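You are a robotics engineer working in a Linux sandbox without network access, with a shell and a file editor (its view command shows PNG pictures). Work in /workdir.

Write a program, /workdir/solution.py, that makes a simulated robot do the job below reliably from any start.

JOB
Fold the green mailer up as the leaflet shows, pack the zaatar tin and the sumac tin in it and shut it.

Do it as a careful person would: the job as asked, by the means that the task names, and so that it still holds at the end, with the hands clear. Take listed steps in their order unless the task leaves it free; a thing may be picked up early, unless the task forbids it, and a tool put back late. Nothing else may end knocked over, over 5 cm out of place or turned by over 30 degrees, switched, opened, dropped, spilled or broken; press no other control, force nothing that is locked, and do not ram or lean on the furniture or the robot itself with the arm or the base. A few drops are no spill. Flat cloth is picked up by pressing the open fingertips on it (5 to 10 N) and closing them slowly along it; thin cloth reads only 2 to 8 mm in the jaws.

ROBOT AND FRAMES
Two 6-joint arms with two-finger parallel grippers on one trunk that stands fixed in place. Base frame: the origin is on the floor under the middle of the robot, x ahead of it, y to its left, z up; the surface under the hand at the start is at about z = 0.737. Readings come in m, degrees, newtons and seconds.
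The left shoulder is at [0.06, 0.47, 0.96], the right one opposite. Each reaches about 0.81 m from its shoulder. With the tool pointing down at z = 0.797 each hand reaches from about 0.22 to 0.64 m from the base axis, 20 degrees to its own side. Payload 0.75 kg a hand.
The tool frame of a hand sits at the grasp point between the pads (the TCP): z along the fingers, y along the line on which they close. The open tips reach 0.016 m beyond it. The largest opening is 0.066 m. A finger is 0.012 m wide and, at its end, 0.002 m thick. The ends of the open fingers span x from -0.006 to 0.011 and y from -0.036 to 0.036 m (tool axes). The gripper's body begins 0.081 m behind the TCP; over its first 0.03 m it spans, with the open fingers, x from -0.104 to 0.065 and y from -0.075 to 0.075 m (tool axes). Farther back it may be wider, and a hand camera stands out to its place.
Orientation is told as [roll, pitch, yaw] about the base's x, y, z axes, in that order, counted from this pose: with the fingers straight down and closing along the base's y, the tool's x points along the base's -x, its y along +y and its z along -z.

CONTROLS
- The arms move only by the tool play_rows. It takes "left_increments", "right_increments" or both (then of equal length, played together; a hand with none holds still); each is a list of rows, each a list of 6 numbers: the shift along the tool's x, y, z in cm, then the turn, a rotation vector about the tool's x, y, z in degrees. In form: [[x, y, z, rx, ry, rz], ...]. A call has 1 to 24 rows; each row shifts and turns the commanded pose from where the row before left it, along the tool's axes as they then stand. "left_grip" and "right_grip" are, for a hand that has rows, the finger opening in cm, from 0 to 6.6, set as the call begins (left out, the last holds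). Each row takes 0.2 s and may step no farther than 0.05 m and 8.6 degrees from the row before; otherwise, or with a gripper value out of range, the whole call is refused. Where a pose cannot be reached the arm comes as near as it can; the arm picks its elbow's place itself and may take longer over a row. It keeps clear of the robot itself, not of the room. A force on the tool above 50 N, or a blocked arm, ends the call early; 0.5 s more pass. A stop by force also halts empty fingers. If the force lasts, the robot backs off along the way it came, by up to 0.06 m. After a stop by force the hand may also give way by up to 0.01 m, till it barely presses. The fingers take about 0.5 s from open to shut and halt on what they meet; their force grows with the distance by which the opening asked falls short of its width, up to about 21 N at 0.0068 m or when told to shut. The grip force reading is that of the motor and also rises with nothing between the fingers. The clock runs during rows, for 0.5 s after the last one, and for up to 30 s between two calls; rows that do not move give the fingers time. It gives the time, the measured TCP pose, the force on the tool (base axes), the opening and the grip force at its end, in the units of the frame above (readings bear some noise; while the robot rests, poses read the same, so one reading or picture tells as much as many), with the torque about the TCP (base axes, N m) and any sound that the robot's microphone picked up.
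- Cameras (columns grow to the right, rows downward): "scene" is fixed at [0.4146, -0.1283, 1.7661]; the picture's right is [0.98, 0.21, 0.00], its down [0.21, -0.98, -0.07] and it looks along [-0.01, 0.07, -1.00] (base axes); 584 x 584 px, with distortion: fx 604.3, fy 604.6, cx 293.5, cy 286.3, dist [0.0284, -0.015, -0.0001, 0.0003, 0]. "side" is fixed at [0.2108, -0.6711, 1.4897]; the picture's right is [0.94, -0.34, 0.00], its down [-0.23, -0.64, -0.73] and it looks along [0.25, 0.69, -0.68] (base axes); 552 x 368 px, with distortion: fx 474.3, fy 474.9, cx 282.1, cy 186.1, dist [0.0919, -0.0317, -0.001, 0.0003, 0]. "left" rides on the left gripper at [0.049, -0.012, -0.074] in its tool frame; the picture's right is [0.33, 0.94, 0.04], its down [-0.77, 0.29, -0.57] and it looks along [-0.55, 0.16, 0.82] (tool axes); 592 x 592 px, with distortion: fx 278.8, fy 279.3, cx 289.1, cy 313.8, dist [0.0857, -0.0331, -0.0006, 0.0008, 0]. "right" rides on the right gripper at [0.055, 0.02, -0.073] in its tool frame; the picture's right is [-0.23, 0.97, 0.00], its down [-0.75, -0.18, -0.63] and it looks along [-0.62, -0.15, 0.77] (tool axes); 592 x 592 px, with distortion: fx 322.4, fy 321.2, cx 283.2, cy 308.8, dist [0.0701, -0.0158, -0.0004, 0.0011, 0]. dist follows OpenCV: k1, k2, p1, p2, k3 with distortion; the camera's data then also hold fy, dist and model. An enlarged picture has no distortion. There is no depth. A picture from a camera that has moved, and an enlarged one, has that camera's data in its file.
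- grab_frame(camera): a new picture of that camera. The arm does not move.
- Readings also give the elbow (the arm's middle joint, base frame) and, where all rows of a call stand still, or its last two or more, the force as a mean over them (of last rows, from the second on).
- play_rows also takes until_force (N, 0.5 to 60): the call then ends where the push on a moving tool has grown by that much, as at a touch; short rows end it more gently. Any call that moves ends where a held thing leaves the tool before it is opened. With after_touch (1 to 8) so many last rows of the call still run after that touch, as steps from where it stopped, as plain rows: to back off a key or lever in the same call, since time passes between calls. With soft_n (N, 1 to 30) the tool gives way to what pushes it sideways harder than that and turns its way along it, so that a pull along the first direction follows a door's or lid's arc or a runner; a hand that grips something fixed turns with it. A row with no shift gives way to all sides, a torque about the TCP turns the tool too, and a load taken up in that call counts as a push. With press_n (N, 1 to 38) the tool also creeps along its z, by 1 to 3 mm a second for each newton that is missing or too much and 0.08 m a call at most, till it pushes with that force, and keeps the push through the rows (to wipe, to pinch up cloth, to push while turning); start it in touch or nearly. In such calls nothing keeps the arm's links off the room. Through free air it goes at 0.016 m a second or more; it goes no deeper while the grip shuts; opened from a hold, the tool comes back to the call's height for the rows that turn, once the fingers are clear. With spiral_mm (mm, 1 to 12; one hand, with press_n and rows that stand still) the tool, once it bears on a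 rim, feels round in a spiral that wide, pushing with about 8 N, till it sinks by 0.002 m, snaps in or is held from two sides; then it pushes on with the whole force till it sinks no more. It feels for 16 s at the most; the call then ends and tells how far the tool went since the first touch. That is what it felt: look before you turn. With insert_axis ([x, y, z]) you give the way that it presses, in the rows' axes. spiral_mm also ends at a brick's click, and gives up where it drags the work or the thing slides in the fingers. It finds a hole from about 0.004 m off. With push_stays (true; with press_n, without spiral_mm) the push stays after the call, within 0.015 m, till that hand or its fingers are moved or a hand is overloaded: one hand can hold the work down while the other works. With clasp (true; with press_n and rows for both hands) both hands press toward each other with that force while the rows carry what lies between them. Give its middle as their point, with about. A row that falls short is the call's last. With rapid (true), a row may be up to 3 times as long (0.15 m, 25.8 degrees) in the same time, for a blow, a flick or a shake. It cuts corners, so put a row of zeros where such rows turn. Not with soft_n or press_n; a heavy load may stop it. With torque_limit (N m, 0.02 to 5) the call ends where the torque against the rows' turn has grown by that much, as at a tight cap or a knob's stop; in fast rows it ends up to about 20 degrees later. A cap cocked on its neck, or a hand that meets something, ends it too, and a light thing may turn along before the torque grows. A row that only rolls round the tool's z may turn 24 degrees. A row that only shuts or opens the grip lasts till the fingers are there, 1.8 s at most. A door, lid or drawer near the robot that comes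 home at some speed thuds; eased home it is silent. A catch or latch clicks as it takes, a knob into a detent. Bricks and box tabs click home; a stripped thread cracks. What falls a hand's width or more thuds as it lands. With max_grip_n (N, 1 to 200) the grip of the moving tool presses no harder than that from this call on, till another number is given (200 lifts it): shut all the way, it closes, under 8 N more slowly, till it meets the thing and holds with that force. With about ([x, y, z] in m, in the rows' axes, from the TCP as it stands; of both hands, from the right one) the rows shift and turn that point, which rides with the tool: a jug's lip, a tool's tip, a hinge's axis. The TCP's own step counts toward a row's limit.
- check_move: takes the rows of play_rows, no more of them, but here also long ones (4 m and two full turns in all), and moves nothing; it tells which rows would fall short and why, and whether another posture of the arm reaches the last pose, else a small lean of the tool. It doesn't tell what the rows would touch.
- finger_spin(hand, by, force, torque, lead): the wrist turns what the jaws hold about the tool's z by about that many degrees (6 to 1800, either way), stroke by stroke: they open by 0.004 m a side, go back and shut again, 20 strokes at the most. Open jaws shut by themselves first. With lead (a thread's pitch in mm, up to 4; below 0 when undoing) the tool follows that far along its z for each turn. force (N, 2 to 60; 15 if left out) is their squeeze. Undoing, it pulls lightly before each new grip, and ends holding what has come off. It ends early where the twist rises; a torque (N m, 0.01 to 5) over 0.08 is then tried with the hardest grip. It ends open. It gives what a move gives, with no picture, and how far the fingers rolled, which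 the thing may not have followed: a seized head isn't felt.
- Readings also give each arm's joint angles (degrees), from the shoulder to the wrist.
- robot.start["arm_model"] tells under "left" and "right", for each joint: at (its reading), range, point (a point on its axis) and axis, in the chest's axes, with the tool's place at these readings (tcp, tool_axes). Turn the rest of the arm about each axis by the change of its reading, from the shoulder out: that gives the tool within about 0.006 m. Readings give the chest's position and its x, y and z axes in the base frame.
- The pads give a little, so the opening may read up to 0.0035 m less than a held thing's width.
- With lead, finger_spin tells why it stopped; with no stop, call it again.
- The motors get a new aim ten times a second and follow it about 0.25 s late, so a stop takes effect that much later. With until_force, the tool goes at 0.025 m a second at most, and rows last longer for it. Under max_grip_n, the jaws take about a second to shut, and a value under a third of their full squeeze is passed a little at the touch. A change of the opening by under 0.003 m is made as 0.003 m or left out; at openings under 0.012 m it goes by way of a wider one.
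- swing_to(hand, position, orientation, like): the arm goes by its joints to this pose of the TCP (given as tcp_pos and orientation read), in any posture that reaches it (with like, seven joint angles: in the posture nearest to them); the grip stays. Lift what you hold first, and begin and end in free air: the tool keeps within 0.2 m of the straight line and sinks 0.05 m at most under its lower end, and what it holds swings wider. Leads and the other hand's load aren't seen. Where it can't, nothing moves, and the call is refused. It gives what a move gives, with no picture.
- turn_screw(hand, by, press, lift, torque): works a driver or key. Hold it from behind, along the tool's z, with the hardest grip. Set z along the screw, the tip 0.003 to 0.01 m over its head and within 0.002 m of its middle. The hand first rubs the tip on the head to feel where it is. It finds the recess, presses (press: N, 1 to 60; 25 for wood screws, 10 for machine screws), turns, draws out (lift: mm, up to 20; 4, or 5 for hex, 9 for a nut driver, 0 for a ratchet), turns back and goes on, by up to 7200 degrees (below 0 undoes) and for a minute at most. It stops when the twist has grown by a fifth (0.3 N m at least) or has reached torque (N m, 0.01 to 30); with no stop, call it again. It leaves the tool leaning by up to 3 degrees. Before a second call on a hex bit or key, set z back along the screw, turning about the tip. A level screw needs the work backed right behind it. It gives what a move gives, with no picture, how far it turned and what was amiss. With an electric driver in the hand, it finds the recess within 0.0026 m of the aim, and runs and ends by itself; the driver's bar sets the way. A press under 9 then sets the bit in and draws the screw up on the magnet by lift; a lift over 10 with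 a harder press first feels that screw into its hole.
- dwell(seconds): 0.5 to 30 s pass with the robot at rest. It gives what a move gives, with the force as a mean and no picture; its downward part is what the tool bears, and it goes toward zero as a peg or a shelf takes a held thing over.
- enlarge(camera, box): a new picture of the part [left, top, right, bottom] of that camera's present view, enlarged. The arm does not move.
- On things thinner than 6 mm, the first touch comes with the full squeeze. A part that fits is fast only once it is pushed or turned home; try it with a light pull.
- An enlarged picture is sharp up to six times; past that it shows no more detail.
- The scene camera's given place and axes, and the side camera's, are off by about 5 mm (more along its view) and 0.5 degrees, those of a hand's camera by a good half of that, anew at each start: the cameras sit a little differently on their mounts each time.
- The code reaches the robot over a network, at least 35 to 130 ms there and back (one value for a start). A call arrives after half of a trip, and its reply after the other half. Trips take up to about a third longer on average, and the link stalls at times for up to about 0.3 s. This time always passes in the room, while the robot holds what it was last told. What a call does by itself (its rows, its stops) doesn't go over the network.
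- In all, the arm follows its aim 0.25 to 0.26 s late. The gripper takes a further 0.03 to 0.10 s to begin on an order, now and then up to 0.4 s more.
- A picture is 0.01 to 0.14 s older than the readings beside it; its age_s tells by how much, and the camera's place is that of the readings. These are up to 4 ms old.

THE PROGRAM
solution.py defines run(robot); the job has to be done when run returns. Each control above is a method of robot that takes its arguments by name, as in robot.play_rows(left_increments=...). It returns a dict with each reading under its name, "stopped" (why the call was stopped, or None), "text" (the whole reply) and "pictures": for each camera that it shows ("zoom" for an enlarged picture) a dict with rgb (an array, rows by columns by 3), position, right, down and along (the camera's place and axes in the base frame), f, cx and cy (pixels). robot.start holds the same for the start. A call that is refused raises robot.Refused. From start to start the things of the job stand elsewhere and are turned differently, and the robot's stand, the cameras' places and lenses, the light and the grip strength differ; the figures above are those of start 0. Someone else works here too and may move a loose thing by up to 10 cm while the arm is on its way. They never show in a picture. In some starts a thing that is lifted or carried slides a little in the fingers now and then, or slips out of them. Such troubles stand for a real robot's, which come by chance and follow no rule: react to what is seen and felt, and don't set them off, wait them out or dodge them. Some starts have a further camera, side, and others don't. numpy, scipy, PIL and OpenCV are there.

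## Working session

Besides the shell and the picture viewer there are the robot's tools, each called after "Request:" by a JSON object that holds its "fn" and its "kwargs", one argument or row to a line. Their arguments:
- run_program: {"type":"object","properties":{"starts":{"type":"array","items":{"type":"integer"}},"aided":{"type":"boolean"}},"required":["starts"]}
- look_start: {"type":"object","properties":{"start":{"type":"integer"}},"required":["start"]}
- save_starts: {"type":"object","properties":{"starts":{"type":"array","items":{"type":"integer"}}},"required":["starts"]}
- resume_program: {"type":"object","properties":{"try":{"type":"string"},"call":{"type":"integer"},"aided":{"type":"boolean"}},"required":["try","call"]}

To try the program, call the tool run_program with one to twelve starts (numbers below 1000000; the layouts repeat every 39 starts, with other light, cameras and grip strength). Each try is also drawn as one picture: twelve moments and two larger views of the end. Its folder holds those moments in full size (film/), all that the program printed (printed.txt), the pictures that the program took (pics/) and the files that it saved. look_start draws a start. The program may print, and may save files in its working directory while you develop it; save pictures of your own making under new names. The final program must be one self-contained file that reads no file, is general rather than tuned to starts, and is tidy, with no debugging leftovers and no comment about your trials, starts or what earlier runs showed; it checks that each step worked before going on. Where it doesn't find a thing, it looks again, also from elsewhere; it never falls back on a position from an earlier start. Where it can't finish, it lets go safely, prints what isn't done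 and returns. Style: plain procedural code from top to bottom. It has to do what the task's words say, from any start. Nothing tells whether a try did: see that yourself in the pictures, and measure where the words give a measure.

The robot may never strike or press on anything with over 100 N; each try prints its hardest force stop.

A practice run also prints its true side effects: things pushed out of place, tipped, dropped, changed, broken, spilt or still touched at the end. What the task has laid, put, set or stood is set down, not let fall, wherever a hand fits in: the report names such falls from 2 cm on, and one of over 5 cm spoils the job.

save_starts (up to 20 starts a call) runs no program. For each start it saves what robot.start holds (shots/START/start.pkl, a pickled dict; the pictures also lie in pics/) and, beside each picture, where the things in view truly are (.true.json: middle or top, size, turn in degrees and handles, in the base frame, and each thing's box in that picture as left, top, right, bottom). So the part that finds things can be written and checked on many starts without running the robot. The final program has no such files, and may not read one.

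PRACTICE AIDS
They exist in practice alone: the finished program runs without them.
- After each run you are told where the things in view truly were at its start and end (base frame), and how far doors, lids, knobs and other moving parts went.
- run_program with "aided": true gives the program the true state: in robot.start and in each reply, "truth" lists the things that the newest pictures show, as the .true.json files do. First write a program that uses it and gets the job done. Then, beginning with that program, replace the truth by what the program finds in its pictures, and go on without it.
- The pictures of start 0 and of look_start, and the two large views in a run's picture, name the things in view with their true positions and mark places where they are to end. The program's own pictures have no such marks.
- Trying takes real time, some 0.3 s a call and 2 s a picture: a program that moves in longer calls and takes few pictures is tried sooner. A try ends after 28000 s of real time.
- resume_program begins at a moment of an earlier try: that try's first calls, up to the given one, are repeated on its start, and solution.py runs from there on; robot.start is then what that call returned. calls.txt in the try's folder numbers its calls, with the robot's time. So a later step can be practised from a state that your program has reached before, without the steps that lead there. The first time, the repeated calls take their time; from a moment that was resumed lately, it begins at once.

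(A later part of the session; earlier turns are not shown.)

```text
truly, at the end (base frame, m): green mailer middle [0.36, -0.136, 0.733], turned -94.0 degrees; zaatar tin middle [0.366, -0.174, 0.748], turned 3.0 degrees; green mailer inside top [0.364, -0.136, 0.735], turned -94.0 degrees; sumac tin middle [0.37, -0.091, 0.748], turned 133.0 degrees; green mailer right wall top middle [0.354, -0.226, 0.788], turned to 89.2 degrees (shut 90.0, open 0.0); green mailer right outer wall middle [0.354, -0.23, 0.761], turned to 89.5 degrees (shut 90.0, open 0.0); green mailer right lid wing middle [0.355, -0.218, 0.766], turned to 88.8 degrees (shut 90.0, open 0.0); green mailer right inner wall middle [0.355, -0.222, 0.761], turned to 90.1 degrees (shut 90.0, open 0.0); green mailer right front ear middle [0.321, -0.224, 0.76], turned to 89.5 degrees (shut 90.0, open 0.0); green mailer right back ear middle [0.387, -0.228, 0.759], turned to 89.5 degrees (shut 90.0, open 0.0); green mailer lid middle [0.361, -0.136, 0.786], turned to 91.0 degrees (shut 90.0, open 0.0); green mailer front wall middle [0.301, -0.132, 0.76], turned to 89.2 degrees (shut 90.0, open 0.0); green mailer tuck flap middle [0.304, -0.133, 0.76], turned to 88.6 degrees (shut 90.0, open 0.0); green mailer back wall middle [0.419, -0.14, 0.761], turned to 91.2 degrees (shut 90.0, open 0.0); mailer leaflet middle [0.658, -0.295, 0.864], turned -102.0 degrees; narrow beech board middle [0.37, 0.073, 0.737], turned -110.0 degrees
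truly, parts that move: green mailer back wall turns from 90 (shut) to 0 (open) degrees: -0 at the start, -0 to 92.3 on the way, 91.2 at the end; green mailer lid turns from 90 (shut) to 0 (open) degrees: -0 at the start, -0.3 to 91 on the way, 91 at the end; green mailer right lid wing turns from 90 (shut) to 0 (open) degrees: 0 at the start, 0 to 98.9 on the way, 88.8 at the end; green mailer right back ear turns from 90 (shut) to 0 (open) degrees: 0 at the start, -1.4 to 163.3 on the way, 89.5 at the end; green mailer tuck flap turns from 90 (shut) to 0 (open) degrees: -0 at the start, -0 to 125.5 on the way, 88.6 at the end; green mailer right outer wall turns from 90 (shut) to 0 (open) degrees: -0 at the start, -0.1 to 92.1 on the way, 89.5 at the end; green mailer right wall top turns from 90 (shut) to 0 (open) degrees: 0 at the start, -0.1 to 90.5 on the way, 89.2 at the end; green mailer left lid wing turns from 90 (shut) to 0 (open) degrees: 0 at the start, -0.4 to 102.4 on the way, 88.8 at the end

start 15: the program ran to its end; ended at 1172 s after 973 calls; force stops 0; side effects: none; picture: runs/085_start15/film.png
truly, at the start (base frame, m): green mailer middle [0.354, -0.096, 0.742], turned -86.0 degrees; zaatar tin middle [0.302, 0.198, 0.763], turned -126.0 degrees; green mailer inside top [0.358, -0.096, 0.744], turned -86.0 degrees; sumac tin middle [0.379, 0.204, 0.763], turned -86.0 degrees; narrow beech board middle [0.353, 0.195, 0.745], turned -70.0 degrees; green mailer front wall middle [0.268, -0.102, 0.742], turned to 0.0 degrees (shut 90.0, open 0.0); green mailer right outer wall middle [0.362, -0.217, 0.742], turned to -0.0 degrees (shut 90.0, open 0.0); green mailer right front ear middle [0.277, -0.218, 0.742],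 turned to -0.0 degrees (shut 90.0, open 0.0); green mailer right wall top middle [0.364, -0.248, 0.742], turned to 0.0 degrees (shut 90.0, open 0.0); green mailer left inner wall middle [0.341, 0.085, 0.742], turned to 0.0 degrees (shut 90.0, open 0.0); green mailer back wall middle [0.44, -0.09, 0.742], turned to -0.0 degrees (shut 90.0, open 0.0); green mailer right back ear middle [0.447, -0.206, 0.742], turned to 0.0 degrees (shut 90.0, open 0.0); green mailer right inner wall middle [0.366, -0.278, 0.742], turned to 0.0 degrees (shut 90.0, open 0.0); green mailer left wall top middle [0.343, 0.055, 0.742], turned to 0.0 degrees (shut 90.0, open 0.0); green mailer left front ear middle [0.261, 0.013, 0.742], turned to -0.0 degrees (shut 90.0, open 0.0); green mailer left outer wall middle [0.345, 0.024, 0.742], turned to -0.0 degrees (shut 90.0, open 0.0)
truly, at the end (base frame, m): green mailer middle [0.379, -0.012, 0.742], turned -94.0 degrees; zaatar tin middle [0.38, -0.05, 0.757], turned 168.0 degrees; green mailer inside top [0.383, -0.012, 0.744], turned -94.0 degrees; sumac tin middle [0.383, 0.021, 0.757], turned -153.0 degrees; narrow beech board middle [0.344, 0.18, 0.745], turned -68.0 degrees; green mailer right wall top middle [0.373, -0.102, 0.797], turned to 87.3 degrees (shut 90.0, open 0.0); green mailer right outer wall middle [0.373, -0.105, 0.77], turned to 89.5 degrees (shut 90.0, open 0.0); green mailer right front ear middle [0.34, -0.1, 0.769], turned to 89.5 degrees (shut 90.0, open 0.0); green mailer right inner wall middle [0.373, -0.098, 0.771], turned to 91.9 degrees (shut 90.0, open 0.0); green mailer left wall top middle [0.386, 0.078, 0.797], turned to 89.6 degrees (shut 90.0, open 0.0); green mailer right lid wing middle [0.373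, -0.094, 0.775], turned to 88.8 degrees (shut 90.0, open 0.0); green mailer left front ear middle [0.353, 0.08, 0.769], turned to 89.5 degrees (shut 90.0, open 0.0); green mailer left outer wall middle [0.386, 0.081, 0.77], turned to 89.5 degrees (shut 90.0, open 0.0); green mailer left inner wall middle [0.386, 0.074, 0.77], turned to 89.6 degrees (shut 90.0, open 0.0); green mailer left lid wing middle [0.385, 0.07, 0.775], turned to 88.8 degrees (shut 90.0, open 0.0); green mailer left back ear middle [0.419, 0.075, 0.768], turned to 89.5 degrees (shut 90.0, open 0.0)
truly, parts that move: green mailer front wall turns from 90 (shut) to 0 (open) degrees: 0 at the start, 0 to 90.3 on the way, 89.2 at the end; green mailer right outer wall turns from 90 (shut) to 0 (open) degrees: -0 at the start, -0 to 91.4 on the way, 89.5 at the end; green mailer right front ear turns from 90 (shut) to 0 (open) degrees: -0 at the start, -0 to 172 on the way, 89.5 at the end; green mailer right wall top turns from 90 (shut) to 0 (open) degrees: 0 at the start, -0.2 to 87.4 on the way, 87.3 at the end; green mailer left inner wall turns from 90 (shut) to 0 (open) degrees: 0 at the start, 0 to 109.7 on the way, 89.6 at the end; green mailer back wall turns from 90 (shut) to 0 (open) degrees: -0 at the start, -0 to 92.3 on the way, 91.2 at the end; green mailer right back ear turns from 90 (shut) to 0 (open) degrees: 0 at the start, -1.4 to 163.2 on the way, 89.5 at the end; green mailer right inner wall turns from 90 (shut) to 0 (open) degrees: 0 at the start, 0 to 109.4 on the way, 91.9 at the end

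start 28: the program ran to its end; ended at 1399 s after 1229 calls; force stops 0; side effects: none; picture: runs/085_start28/film.png
truly, at the start (base frame, m): green mailer middle [0.297, -0.265, 0.74], turned -78.0 degrees; zaatar tin middle [0.413, -0.004, 0.763], turned 159.0 degrees; green mailer inside top [0.301, -0.264, 0.741], turned -78.0 degrees; sumac tin middle [0.344, -0.005, 0.763], turned 97.0 degrees; narrow beech board middle [0.387, 0.0, 0.743], turned -97.0 degrees; green mailer left inner wall middle [0.259, -0.087, 0.74], turned to 0.0 degrees (shut 90.0, open 0.0); green mailer left wall top middle [0.266, -0.116, 0.74], turned to 0.0 degrees (shut 90.0, open 0.0); green mailer left outer wall middle [0.272, -0.146, 0.74], turned to -0.0 degrees (shut 90.0, open 0.0); green mailer left back ear middle [0.357, -0.134, 0.74], turned to 0.0 degrees (shut 90.0, open 0.0); green mailer left front ear middle [0.19, -0.169, 0.74], turned to -0.0 degrees (shut 90.0, open 0.0); green mailer left lid wing middle [0.445, -0.129, 0.74], turned to 0.0 degrees (shut 90.0, open 0.0); green mailer right wall top middle [0.328, -0.413, 0.74], turned to 0.0 degrees (shut 90.0, open 0.0); green mailer right outer wall middle [0.322, -0.383, 0.74], turned to -0.0 degrees (shut 90.0, open 0.0); green mailer right inner wall middle [0.335, -0.443, 0.74], turned to 0.0 degrees (shut 90.0, open 0.0); green mailer right back ear middle [0.404, -0.361, 0.74], turned to 0.0 degrees (shut 90.0, open 0.0); green mailer right front ear middle [0.238, -0.396, 0.74], turned to -0.0 degrees (shut 90.0, open 0.0)
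truly, at the end (base frame, m): green mailer middle [0.355, -0.201, 0.74], turned -94.0 degrees; green mailer inside top [0.359, -0.201, 0.741], turned -94.0 degrees; narrow beech board middle [0.388, 0.002, 0.743], turned -79.0 degrees; green mailer left wall top middle [0.362, -0.111, 0.795], turned to 90.3 degrees (shut 90.0, open 0.0); green mailer left outer wall middle [0.362, -0.108, 0.768], turned to 89.5 degrees (shut 90.0, open 0.0); green mailer left lid wing middle [0.361, -0.119, 0.772], turned to 88.8 degrees (shut 90.0, open 0.0); green mailer left inner wall middle [0.361, -0.115, 0.768], turned to 89.0 degrees (shut 90.0, open 0.0); green mailer left front ear middle [0.329, -0.109, 0.766], turned to 89.5 degrees (shut 90.0, open 0.0); green mailer right wall top middle [0.348, -0.291, 0.795], turned to 81.5 degrees (shut 90.0, open 0.0); green mailer lid middle [0.356, -0.201, 0.793], turned to 91.4 degrees (shut 90.0, open 0.0); green mailer right outer wall middle [0.348, -0.294, 0.768], turned to 89.5 degrees (shut 90.0, open 0.0); green mailer right lid wing middle [0.349, -0.283, 0.772], turned to 88.9 degrees (shut 90.0, open 0.0); green mailer right inner wall middle [0.348, -0.287, 0.769], turned to 97.6 degrees (shut 90.0, open 0.0); green mailer back wall middle [0.413, -0.206, 0.768], turned to 90.8 degrees (shut 90.0, open 0.0); green mailer tuck flap middle [0.299, -0.197, 0.766], turned to 88.0 degrees (shut 90.0, open 0.0); green mailer front wall middle [0.296, -0.197, 0.767], turned to 89.4 degrees (shut 90.0, open 0.0)
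truly, parts that move: green mailer left inner wall turns from 90 (shut) to 0 (open) degrees: 0 at the start, 0 to 109.7 on the way, 89 at the end; green mailer left wall top turns from 90 (shut) to 0 (open) degrees: 0 at the start, -0.3 to 91.5 on the way, 90.3 at the end; green mailer left outer wall turns from 90 (shut) to 0 (open) degrees: -0 at the start, -1 to 90.5 on the way, 89.5 at the end; green mailer left back ear turns from 90 (shut) to 0 (open) degrees: 0 at the start, -1.4 to 165.1 on the way, 89.5 at the end; green mailer left front ear turns from 90 (shut) to 0 (open) degrees: -0 at the start, -0 to 172 on the way, 89.5 at the end; green mailer left lid wing turns from 90 (shut) to 0 (open) degrees: 0 at the start, -0.3 to 101.7 on the way, 88.8 at the end; green mailer right wall top turns from 90 (shut) to 0 (open) degrees: 0 at the start, -0.1 to 81.6 on the way, 81.5 at the end; green mailer right outer wall turns from 90 (shut) to 0 (open) degrees: -0 at the start, -0 to 91.7 on the way, 89.5 at the end
FAIL t 1092.2 the fingers missed the card fold_lid:1600 bend_tuck:1408 pinch:1110
FAIL t 1330.4 the board does not slide back put_board_back:1645
FAIL t 1398.6 the board does not slide back put_board_back:1645

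start 36: the program ran to its end; ended at 900 s after 730 calls; force stops 0; side effects: tin board was pushed out of place; parcel right side is still touched; parcel right inner is still touched; parcel left front ear is still touched; parcel left back ear is still touched; picture: runs/085_start36/film.png
truly, at the start (base frame, m): green mailer middle [0.366, -0.146, 0.74], turned -101.0 degrees; zaatar tin middle [0.288, 0.121, 0.762], turned 97.0 degrees; green mailer inside top [0.37, -0.147, 0.742], turned -101.0 degrees; sumac tin middle [0.379, 0.124, 0.762], turned -120.0 degrees; green mailer back wall middle [0.451, -0.163, 0.74], turned to -0.0 degrees (shut 90.0, open 0.0); green mailer right outer wall middle [0.342, -0.265, 0.74], turned to -0.0 degrees (shut 90.0, open 0.0); green mailer right back ear middle [0.427, -0.277, 0.74], turned to 0.0 degrees (shut 90.0, open 0.0); green mailer front wall middle [0.282, -0.129, 0.74], turned to 0.0 degrees (shut 90.0, open 0.0); green mailer right wall top middle [0.336, -0.295, 0.74], turned to 0.0 degrees (shut 90.0, open 0.0); green mailer right front ear middle [0.26, -0.243, 0.74], turned to -0.0 degrees (shut 90.0, open 0.0); green mailer right inner wall middle [0.33, -0.325, 0.74], turned to 0.0 degrees (shut 90.0, open 0.0); green mailer lid middle [0.534, -0.18, 0.74], turned to -0.0 degrees (shut 90.0, open 0.0); green mailer left outer wall middle [0.39, -0.028, 0.74], turned to -0.0 degrees (shut 90.0, open 0.0); green mailer right lid wing middle [0.515, -0.281, 0.74], turned to 0.0 degrees (shut 90.0, open 0.0); green mailer left back ear middle [0.473, -0.05, 0.74], turned to 0.0 degrees (shut 90.0, open 0.0); green mailer left front ear middle [0.306, -0.016, 0.74], turned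 to -0.0 degrees (shut 90.0, open 0.0)
truly, at the end (base frame, m): green mailer middle [0.395, -0.009, 0.74], turned -97.0 degrees; zaatar tin middle [0.287, 0.265, 0.762], turned 97.0 degrees; green mailer inside top [0.399, -0.01, 0.742], turned -97.0 degrees; sumac tin middle [0.379, 0.266, 0.762], turned -121.0 degrees; green mailer right inner wall middle [0.387, -0.069, 0.795], turned to 46.7 degrees (shut 90.0, open 0.0); green mailer right wall top middle [0.384, -0.098, 0.797], turned to 52.1 degrees (shut 90.0, open 0.0); green mailer left back ear middle [0.44, 0.073, 0.768], turned to 94.8 degrees (shut 90.0, open 0.0); green mailer right front ear middle [0.352, -0.092, 0.765], turned to 96.3 degrees (shut 90.0, open 0.0); green mailer left front ear middle [0.374, 0.094, 0.766], turned to 67.6 degrees (shut 90.0, open 0.0); green mailer right outer wall middle [0.383, -0.102, 0.768], turned to 90.7 degrees (shut 90.0, open 0.0); green mailer left outer wall middle [0.41, 0.111, 0.74], turned to 0.4 degrees (shut 90.0, open 0.0); green mailer right back ear middle [0.418, -0.1, 0.768], turned to 96.2 degrees (shut 90.0, open 0.0); green mailer left lid wing middle [0.471, 0.084, 0.854], turned to 0.0 degrees (shut 90.0, open 0.0); green mailer left wall top middle [0.414, 0.141, 0.741], turned to -0.2 degrees (shut 90.0, open 0.0); green mailer front wall middle [0.337, -0.002, 0.768], turned to 92.2 degrees (shut 90.0, open 0.0); green mailer right lid wing middle [0.445, -0.119, 0.854], turned to 1.3 degrees (shut 90.0, open 0.0)
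truly, parts that move: green mailer back wall turns from 90 (shut) to 0 (open) degrees: -0 at the start, -0 to 92.3 on the way, 86.9 at the end; green mailer right outer wall turns from 90 (shut) to 0 (open) degrees: -0 at the start, -0 to 91.2 on the way, 90.7 at the end; green mailer right back ear turns from 90 (shut) to 0 (open) degrees: 0 at the start, -1 to 166.3 on the way, 96.2 at the end; green mailer front wall turns from 90 (shut) to 0 (open) degrees: 0 at the start, 0 to 92.3 on the way, 92.2 at the end; green mailer right wall top turns from 90 (shut) to 0 (open) degrees: 0 at the start, -0.1 to 91.6 on the way, 52.1 at the end; green mailer right front ear turns from 90 (shut) to 0 (open) degrees: -0 at the start, -0 to 172 on the way, 96.3 at the end; green mailer right inner wall turns from 90 (shut) to 0 (open) degrees: 0 at the start, 0 to 83.8 on the way, 46.7 at the end; green mailer lid turns from 90 (shut) to 0 (open) degrees: -0 at the start, -0.3 to 15.5 on the way, 1.6 at the end
FAIL t 675.2 the inner wall does not go down lock_side_wall:1567 roll_in:1215
FAIL t 787.9 the inner wall does not go down lock_side_wall:1567 roll_in:1215
FAIL t 900.2 the inner wall does not go down lock_side_wall:1567 roll_in:1215

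start 11: the program ran to its end; ended at 872 s after 746 calls; force stops 0; side effects: tin board was pushed out of place; parcel right inner is still touched; parcel left front ear is still touched; parcel left back ear is still touched; picture: runs/085_start11/film.png
truly, at the start (base frame, m): green mailer middle [0.341, -0.102, 0.736], turned -107.0 degrees; zaatar tin middle [0.439, 0.183, 0.758], turned 54.0 degrees; green mailer inside top [0.345, -0.104, 0.738], turned -107.0 degrees; sumac tin middle [0.35, 0.179, 0.758], turned 45.0 degrees; narrow beech board middle [0.415, 0.178, 0.74], turned -93.0 degrees; green mailer left inner wall middle [0.396, 0.071, 0.736], turned to 0.0 degrees (shut 90.0, open 0.0); green mailer left wall top middle [0.387, 0.043, 0.736], turned to 0.0 degrees (shut 90.0, open 0.0); green mailer left front ear middle [0.295, 0.034, 0.736], turned to -0.0 degrees (shut 90.0, open 0.0); green mailer left outer wall middle [0.378, 0.013, 0.736], turned to -0.0 degrees (shut 90.0, open 0.0); green mailer front wall middle [0.259, -0.076, 0.736], turned to 0.0 degrees (shut 90.0, open 0.0); green mailer left back ear middle [0.458, -0.017, 0.736], turned to 0.0 degrees (shut 90.0, open 0.0); green mailer right front ear middle [0.225, -0.187, 0.736], turned to -0.0 degrees (shut 90.0, open 0.0); green mailer right outer wall middle [0.305, -0.218, 0.736], turned to -0.0 degrees (shut 90.0, open 0.0); green mailer back wall middle [0.424, -0.128, 0.736], turned to -0.0 degrees (shut 90.0, open 0.0); green mailer right wall top middle [0.296, -0.247, 0.736], turned to 0.0 degrees (shut 90.0, open 0.0); green mailer right inner wall middle [0.287, -0.276, 0.736], turned to 0.0 degrees (shut 90.0, open 0.0)
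truly, at the end (base frame, m): green mailer middle [0.369, -0.022, 0.736], turned -92.0 degrees; zaatar tin middle [0.443, 0.27, 0.758], turned 50.0 degrees; green mailer inside top [0.373, -0.022, 0.738], turned -92.0 degrees; sumac tin middle [0.353, 0.272, 0.758], turned 42.0 degrees; green mailer right inner wall middle [0.367, -0.086, 0.783], turned to 80.7 degrees (shut 90.0, open 0.0); green mailer right wall top middle [0.366, -0.111, 0.794], turned to 38.7 degrees (shut 90.0, open 0.0); green mailer right outer wall middle [0.366, -0.114, 0.764], turned to 91.3 degrees (shut 90.0, open 0.0); green mailer left back ear middle [0.404, 0.064, 0.762], turned to 97.9 degrees (shut 90.0, open 0.0); green mailer left front ear middle [0.339, 0.073, 0.762], turned to 80.4 degrees (shut 90.0, open 0.0); green mailer right back ear middle [0.403, -0.1, 0.762], turned to 119.3 degrees (shut 90.0, open 0.0); green mailer left outer wall middle [0.372, 0.099, 0.737], turned to 0.2 degrees (shut 90.0, open 0.0); green mailer left lid wing middle [0.429, 0.079, 0.85], turned to 1.4 degrees (shut 90.0, open 0.0); green mailer front wall middle [0.311, -0.02, 0.764], turned to 91.7 degrees (shut 90.0, open 0.0); green mailer left wall top middle [0.373, 0.13, 0.737], turned to -0.4 degrees (shut 90.0, open 0.0); green mailer back wall middle [0.427, -0.023, 0.764], turned to 90.9 degrees (shut 90.0, open 0.0); green mailer right lid wing middle [0.424, -0.125, 0.85], turned to -1.4 degrees (shut 90.0, open 0.0)
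truly, parts that move: green mailer left inner wall turns from 90 (shut) to 0 (open) degrees: 0 at the start, 0 to 0.6 on the way, 0.3 at the end; green mailer left wall top turns from 90 (shut) to 0 (open) degrees: 0 at the start, -0.4 to 0.2 on the way, -0.4 at the end; green mailer left front ear turns from 90 (shut) to 0 (open) degrees: -0 at the start, -0 to 172 on the way, 80.4 at the end; green mailer left outer wall turns from 90 (shut) to 0 (open) degrees: -0 at the start, -1 to 0.7 on the way, 0.2 at the end; green mailer front wall turns from 90 (shut) to 0 (open) degrees: 0 at the start, 0 to 92.1 on the way, 91.7 at the end; green mailer left back ear turns from 90 (shut) to 0 (open) degrees: 0 at the start, -0.6 to 163.2 on the way, 97.9 at the end; green mailer right front ear turns from 90 (shut) to 0 (open) degrees: -0 at the start, -0 to 172 on the way, 115.4 at the end; green mailer right outer wall turns from 90 (shut) to 0 (open) degrees: -0 at the start, -0 to 91.5 on the way, 91.3 at the end
FAIL t 656.3 the inner wall does not go down lock_side_wall:1567 roll_in:1215
FAIL t 765.0 the inner wall does not go down lock_side_wall:1567 roll_in:1215
FAIL t 872.2 the inner wall does not go down lock_side_wall:1567 roll_in:1215

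start 19: the program ran to its end; ended at 918 s after 785 calls; force stops 1, the hardest at 64 N; side effects: tin board was pushed out of place; parcel right side is still touched; parcel right inner is still touched; parcel left front ear is still touched; parcel left back ear is still touched; picture: runs/085_start19/film.png
truly, at the start (base frame, m): green mailer middle [0.377, -0.246, 0.743], turned -88.0 degrees; zaatar tin middle [0.357, 0.044, 0.766], turned 69.0 degrees; green mailer inside top [0.381, -0.246, 0.745], turned -88.0 degrees; sumac tin middle [0.46, 0.023, 0.766], turned 129.0 degrees; green mailer right outer wall middle [0.381, -0.367, 0.743], turned to -0.0 degrees (shut 90.0, open 0.0); green mailer right wall top middle [0.382, -0.398, 0.743], turned to 0.0 degrees (shut 90.0, open 0.0); green mailer right inner wall middle [0.384, -0.428, 0.743], turned to 0.0 degrees (shut 90.0, open 0.0); green mailer right back ear middle [0.466, -0.359, 0.743], turned to 0.0 degrees (shut 90.0, open 0.0); green mailer right front ear middle [0.296, -0.365, 0.743], turned to -0.0 degrees (shut 90.0, open 0.0); green mailer back wall middle [0.464, -0.243, 0.743], turned to -0.0 degrees (shut 90.0, open 0.0); green mailer right lid wing middle [0.554, -0.342, 0.743], turned to 0.0 degrees (shut 90.0, open 0.0); green mailer left inner wall middle [0.37, -0.064, 0.743], turned to 0.0 degrees (shut 90.0, open 0.0); green mailer front wall middle [0.291, -0.249, 0.743], turned to 0.0 degrees (shut 90.0, open 0.0); green mailer left wall top middle [0.372, -0.094, 0.743], turned to 0.0 degrees (shut 90.0, open 0.0); green mailer left front ear middle [0.288, -0.133, 0.743], turned to -0.0 degrees (shut 90.0, open 0.0); narrow beech board middle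 [0.433, 0.036, 0.747], turned -88.0 degrees
truly, at the end (base frame, m): green mailer middle [0.374, -0.036, 0.743], turned -90.0 degrees; zaatar tin middle [0.36, 0.286, 0.766], turned 65.0 degrees; green mailer inside top [0.378, -0.036, 0.745], turned -90.0 degrees; sumac tin middle [0.462, 0.259, 0.766], turned 125.0 degrees; green mailer right inner wall middle [0.374, -0.102, 0.793], turned to 97.1 degrees (shut 90.0, open 0.0); green mailer right wall top middle [0.374, -0.128, 0.802], turned to 18.1 degrees (shut 90.0, open 0.0); green mailer right front ear middle [0.342, -0.125, 0.769], turned to 93.1 degrees (shut 90.0, open 0.0); green mailer right outer wall middle [0.374, -0.129, 0.771], turned to 90.6 degrees (shut 90.0, open 0.0); green mailer left back ear middle [0.407, 0.053, 0.769], turned to 91.2 degrees (shut 90.0, open 0.0); green mailer left front ear middle [0.343, 0.057, 0.769], turned to 83.2 degrees (shut 90.0, open 0.0); green mailer right back ear middle [0.412, -0.11, 0.769], turned to 128.5 degrees (shut 90.0, open 0.0); green mailer left outer wall middle [0.375, 0.085, 0.744], turned to 0.2 degrees (shut 90.0, open 0.0); green mailer left lid wing middle [0.433, 0.065, 0.857], turned to 0.0 degrees (shut 90.0, open 0.0); green mailer left wall top middle [0.375, 0.116, 0.744], turned to -0.1 degrees (shut 90.0, open 0.0); green mailer front wall middle [0.316, -0.036, 0.771], turned to 92.1 degrees (shut 90.0, open 0.0); green mailer right lid wing middle [0.433, -0.139, 0.857], turned to -3.9 degrees (shut 90.0, open 0.0)
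truly, parts that move: green mailer right outer wall turns from 90 (shut) to 0 (open) degrees: -0 at the start, -0 to 91.9 on the way, 90.6 at the end; green mailer right wall top turns from 90 (shut) to 0 (open) degrees: 0 at the start, -0.2 to 91.4 on the way, 18.1 at the end; green mailer right inner wall turns from 90 (shut) to 0 (open) degrees: 0 at the start, 0 to 110.8 on the way, 97.1 at the end; green mailer right back ear turns from 90 (shut) to 0 (open) degrees: 0 at the start, -1.2 to 168.9 on the way, 128.5 at the end; green mailer right front ear turns from 90 (shut) to 0 (open) degrees: -0 at the start, -0 to 172 on the way, 93.1 at the end; green mailer back wall turns from 90 (shut) to 0 (open) degrees: -0 at the start, -0 to 91.6 on the way, 85 at the end; green mailer right lid wing turns from 90 (shut) to 0 (open) degrees: 0 at the start, -4 to 7.9 on the way, -3.9 at the end; green mailer left inner wall turns from 90 (shut) to 0 (open) degrees: 0 at the start, 0 to 0.5 on the way, 0.1 at the end
FAIL t 699.0 the inner wall does not go down lock_side_wall:1567 roll_in:1215
FAIL t 807.9 stopped in row 4 (right hand): the force on the tool passed its limit at 64 N (the readings are from after the lock_side_wall:1567 roll_in:1213
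FAIL t 917.4 the inner wall does not go down lock_side_wall:1567 roll_in:1215

start 4: the program ran to its end; ended at 1127 s after 960 calls; force stops 0; side effects: none; picture: runs/085_start4/film.png
truly, at the start (base frame, m): green mailer middle [0.334, -0.16, 0.743], turned -107.0 degrees; zaatar tin middle [0.521, 0.081, 0.764], turned 152.0 degrees; green mailer inside top [0.338, -0.161, 0.745], turned -107.0 degrees; sumac tin middle [0.44, 0.149, 0.764], turned 162.0 degrees; green mailer back wall middle [0.417, -0.185, 0.743], turned to -0.0 degrees (shut 90.0, open 0.0); green mailer right back ear middle [0.382, -0.295, 0.743], turned to 0.0 degrees (shut 90.0, open 0.0); green mailer right outer wall middle [0.299, -0.276, 0.743], turned to -0.0 degrees (shut 90.0, open 0.0); green mailer lid middle [0.498, -0.209, 0.743], turned to -0.0 degrees (shut 90.0, open 0.0); green mailer front wall middle [0.251, -0.135, 0.743], turned to -0.0 degrees (shut 90.0, open 0.0); green mailer left back ear middle [0.449, -0.073, 0.743], turned to 0.0 degrees (shut 90.0, open 0.0); green mailer left outer wall middle [0.368, -0.044, 0.743], turned to -0.0 degrees (shut 90.0, open 0.0); green mailer right wall top middle [0.29, -0.305, 0.743], turned to 0.0 degrees (shut 90.0, open 0.0); green mailer right lid wing middle [0.47, -0.307, 0.743], turned to 0.0 degrees (shut 90.0, open 0.0); green mailer right front ear middle [0.219, -0.247, 0.743], turned to -0.0 degrees (shut 90.0, open 0.0); green mailer left wall top middle [0.377, -0.014, 0.743], turned to 0.0 degrees (shut 90.0, open 0.0); green mailer left lid wing middle [0.529, -0.111, 0.743], turned to 0.0 degrees (shut 90.0, open 0.0)
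truly, at the end (base frame, m): green mailer middle [0.367, -0.094, 0.743], turned -90.0 degrees; zaatar tin middle [0.375, -0.131, 0.758], turned 92.0 degrees; green mailer inside top [0.371, -0.094, 0.745], turned -90.0 degrees; sumac tin middle [0.375, -0.046, 0.758], turned 98.0 degrees; green mailer right wall top middle [0.366, -0.185, 0.798], turned to 90.0 degrees (shut 90.0, open 0.0); green mailer right outer wall middle [0.366, -0.188, 0.771], turned to 89.5 degrees (shut 90.0, open 0.0); green mailer right front ear middle [0.333, -0.185, 0.77], turned to 89.5 degrees (shut 90.0, open 0.0); green mailer right lid wing middle [0.366, -0.177, 0.776], turned to 88.8 degrees (shut 90.0, open 0.0); green mailer right inner wall middle [0.366, -0.181, 0.771], turned to 89.2 degrees (shut 90.0, open 0.0); green mailer right back ear middle [0.399, -0.185, 0.769], turned to 89.5 degrees (shut 90.0, open 0.0); green mailer lid middle [0.367, -0.094, 0.796], turned to 91.0 degrees (shut 90.0, open 0.0); green mailer front wall middle [0.307, -0.094, 0.771], turned to 89.2 degrees (shut 90.0, open 0.0); green mailer tuck flap middle [0.31, -0.094, 0.77], turned to 88.5 degrees (shut 90.0, open 0.0); green mailer back wall middle [0.425, -0.095, 0.771], turned to 91.2 degrees (shut 90.0, open 0.0); narrow beech board middle [0.479, 0.1, 0.747], turned -103.0 degrees; green mailer left wall top middle [0.367, -0.004, 0.799], turned to 87.3 degrees (shut 90.0, open 0.0)
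truly, parts that move: green mailer back wall turns from 90 (shut) to 0 (open) degrees: -0 at the start, -0.4 to 92.3 on the way, 91.2 at the end; green mailer right back ear turns from 90 (shut) to 0 (open) degrees: 0 at the start, -1.3 to 167.6 on the way, 89.5 at the end; green mailer right outer wall turns from 90 (shut) to 0 (open) degrees: -0 at the start, -0 to 90.5 on the way, 89.5 at the end; green mailer lid turns from 90 (shut) to 0 (open) degrees: -0 at the start, -0.3 to 91.1 on the way, 91 at the end; green mailer front wall turns from 90 (shut) to 0 (open) degrees: -0 at the start, -0 to 91.2 on the way, 89.2 at the end; green mailer left back ear turns from 90 (shut) to 0 (open) degrees: 0 at the start, -1.1 to 162.2 on the way, 89.5 at the end; green mailer left outer wall turns from 90 (shut) to 0 (open) degrees: -0 at the start, -0.5 to 90.5 on the way, 89.5 at the end; green mailer right wall top turns from 90 (shut) to 0 (open) degrees: 0 at the start, -0.2 to 91.4 on the way, 90 at the end

start 31: the program ran to its end; ended at 1197 s after 1007 calls; force stops 0; side effects: none; picture: runs/085_start31/film.png
truly, at the start (base frame, m): green mailer middle [0.277, -0.259, 0.751], turned -91.0 degrees; zaatar tin middle [0.427, -0.012, 0.773], turned -162.0 degrees; green mailer inside top [0.281, -0.259, 0.753], turned -91.0 degrees; sumac tin middle [0.329, 0.06, 0.773], turned 98.0 degrees; green mailer right back ear middle [0.359, -0.377, 0.751], turned to 0.0 degrees (shut 90.0, open 0.0); green mailer left inner wall middle [0.282, -0.076, 0.751], turned to 0.0 degrees (shut 90.0, open 0.0); green mailer back wall middle [0.364, -0.261, 0.751], turned to -0.0 degrees (shut 90.0, open 0.0); green mailer left wall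 top middle [0.281, -0.107, 0.751], turned to 0.0 degrees (shut 90.0, open 0.0); green mailer right outer wall middle [0.274, -0.379, 0.751], turned to -0.0 degrees (shut 90.0, open 0.0); green mailer right lid wing middle [0.447, -0.365, 0.751], turned to 0.0 degrees (shut 90.0, open 0.0); narrow beech board middle [0.372, 0.028, 0.754], turned -104.0 degrees; green mailer right wall top middle [0.273, -0.41, 0.751], turned to 0.0 degrees (shut 90.0, open 0.0); green mailer left outer wall middle [0.28, -0.138, 0.751], turned to -0.0 degrees (shut 90.0, open 0.0); green mailer lid middle [0.448, -0.263, 0.751], turned to -0.0 degrees (shut 90.0, open 0.0); green mailer right inner wall middle [0.272, -0.441, 0.751], turned to 0.0 degrees (shut 90.0, open 0.0); green mailer left back ear middle [0.365, -0.145, 0.751], turned to 0.0 degrees (shut 90.0, open 0.0)
truly, at the end (base frame, m): green mailer middle [0.356, -0.195, 0.751], turned -92.0 degrees; zaatar tin middle [0.367, -0.215, 0.766], turned 141.0 degrees; green mailer inside top [0.36, -0.195, 0.753], turned -92.0 degrees; sumac tin middle [0.365, -0.142, 0.766], turned 38.0 degrees; green mailer right wall top middle [0.352, -0.285, 0.806], turned to 89.1 degrees (shut 90.0, open 0.0); green mailer right outer wall middle [0.352, -0.289, 0.779], turned to 89.5 degrees (shut 90.0, open 0.0); green mailer right lid wing middle [0.352, -0.277, 0.784], turned to 88.8 degrees (shut 90.0, open 0.0); green mailer right inner wall middle [0.352, -0.281, 0.779], turned to 90.2 degrees (shut 90.0, open 0.0); green mailer right front ear middle [0.319, -0.284, 0.778], turned to 89.5 degrees (shut 90.0, open 0.0); green mailer right back ear middle [0.385, -0.286, 0.777], turned to 89.5 degrees (shut 90.0, open 0.0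); green mailer lid middle [0.356, -0.195, 0.804], turned to 90.9 degrees (shut 90.0, open 0.0); green mailer tuck flap middle [0.299, -0.193, 0.778], turned to 88.6 degrees (shut 90.0, open 0.0); green mailer front wall middle [0.296, -0.193, 0.778], turned to 89.2 degrees (shut 90.0, open 0.0); green mailer back wall middle [0.414, -0.197, 0.779], turned to 91.2 degrees (shut 90.0, open 0.0); green mailer left wall top middle [0.359, -0.105, 0.806], turned to 90.5 degrees (shut 90.0, open 0.0); green mailer left lid wing middle [0.358, -0.113, 0.784], turned to 88.8 degrees (shut 90.0, open 0.0)
truly, parts that move: green mailer right back ear turns from 90 (shut) to 0 (open) degrees: 0 at the start, -1.3 to 165.6 on the way, 89.5 at the end; green mailer left inner wall turns from 90 (shut) to 0 (open) degrees: 0 at the start, -0.3 to 110.4 on the way, 88.8 at the end; green mailer back wall turns from 90 (shut) to 0 (open) degrees: -0 at the start, -0 to 92.3 on the way, 91.2 at the end; green mailer left wall top turns from 90 (shut) to 0 (open) degrees: 0 at the start, -0.3 to 92 on the way, 90.5 at the end; green mailer right outer wall turns from 90 (shut) to 0 (open) degrees: -0 at the start, -0 to 92.1 on the way, 89.5 at the end; green mailer right lid wing turns from 90 (shut) to 0 (open) degrees: 0 at the start, -0.7 to 98.4 on the way, 88.8 at the end; green mailer right wall top turns from 90 (shut) to 0 (open) degrees: 0 at the start, -0.2 to 91.4 on the way, 89.1 at the end; green mailer left outer wall turns from 90 (shut) to 0 (open) degrees: -0 at the start, -0.9 to 90.5 on the way, 89.5 at the end
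```

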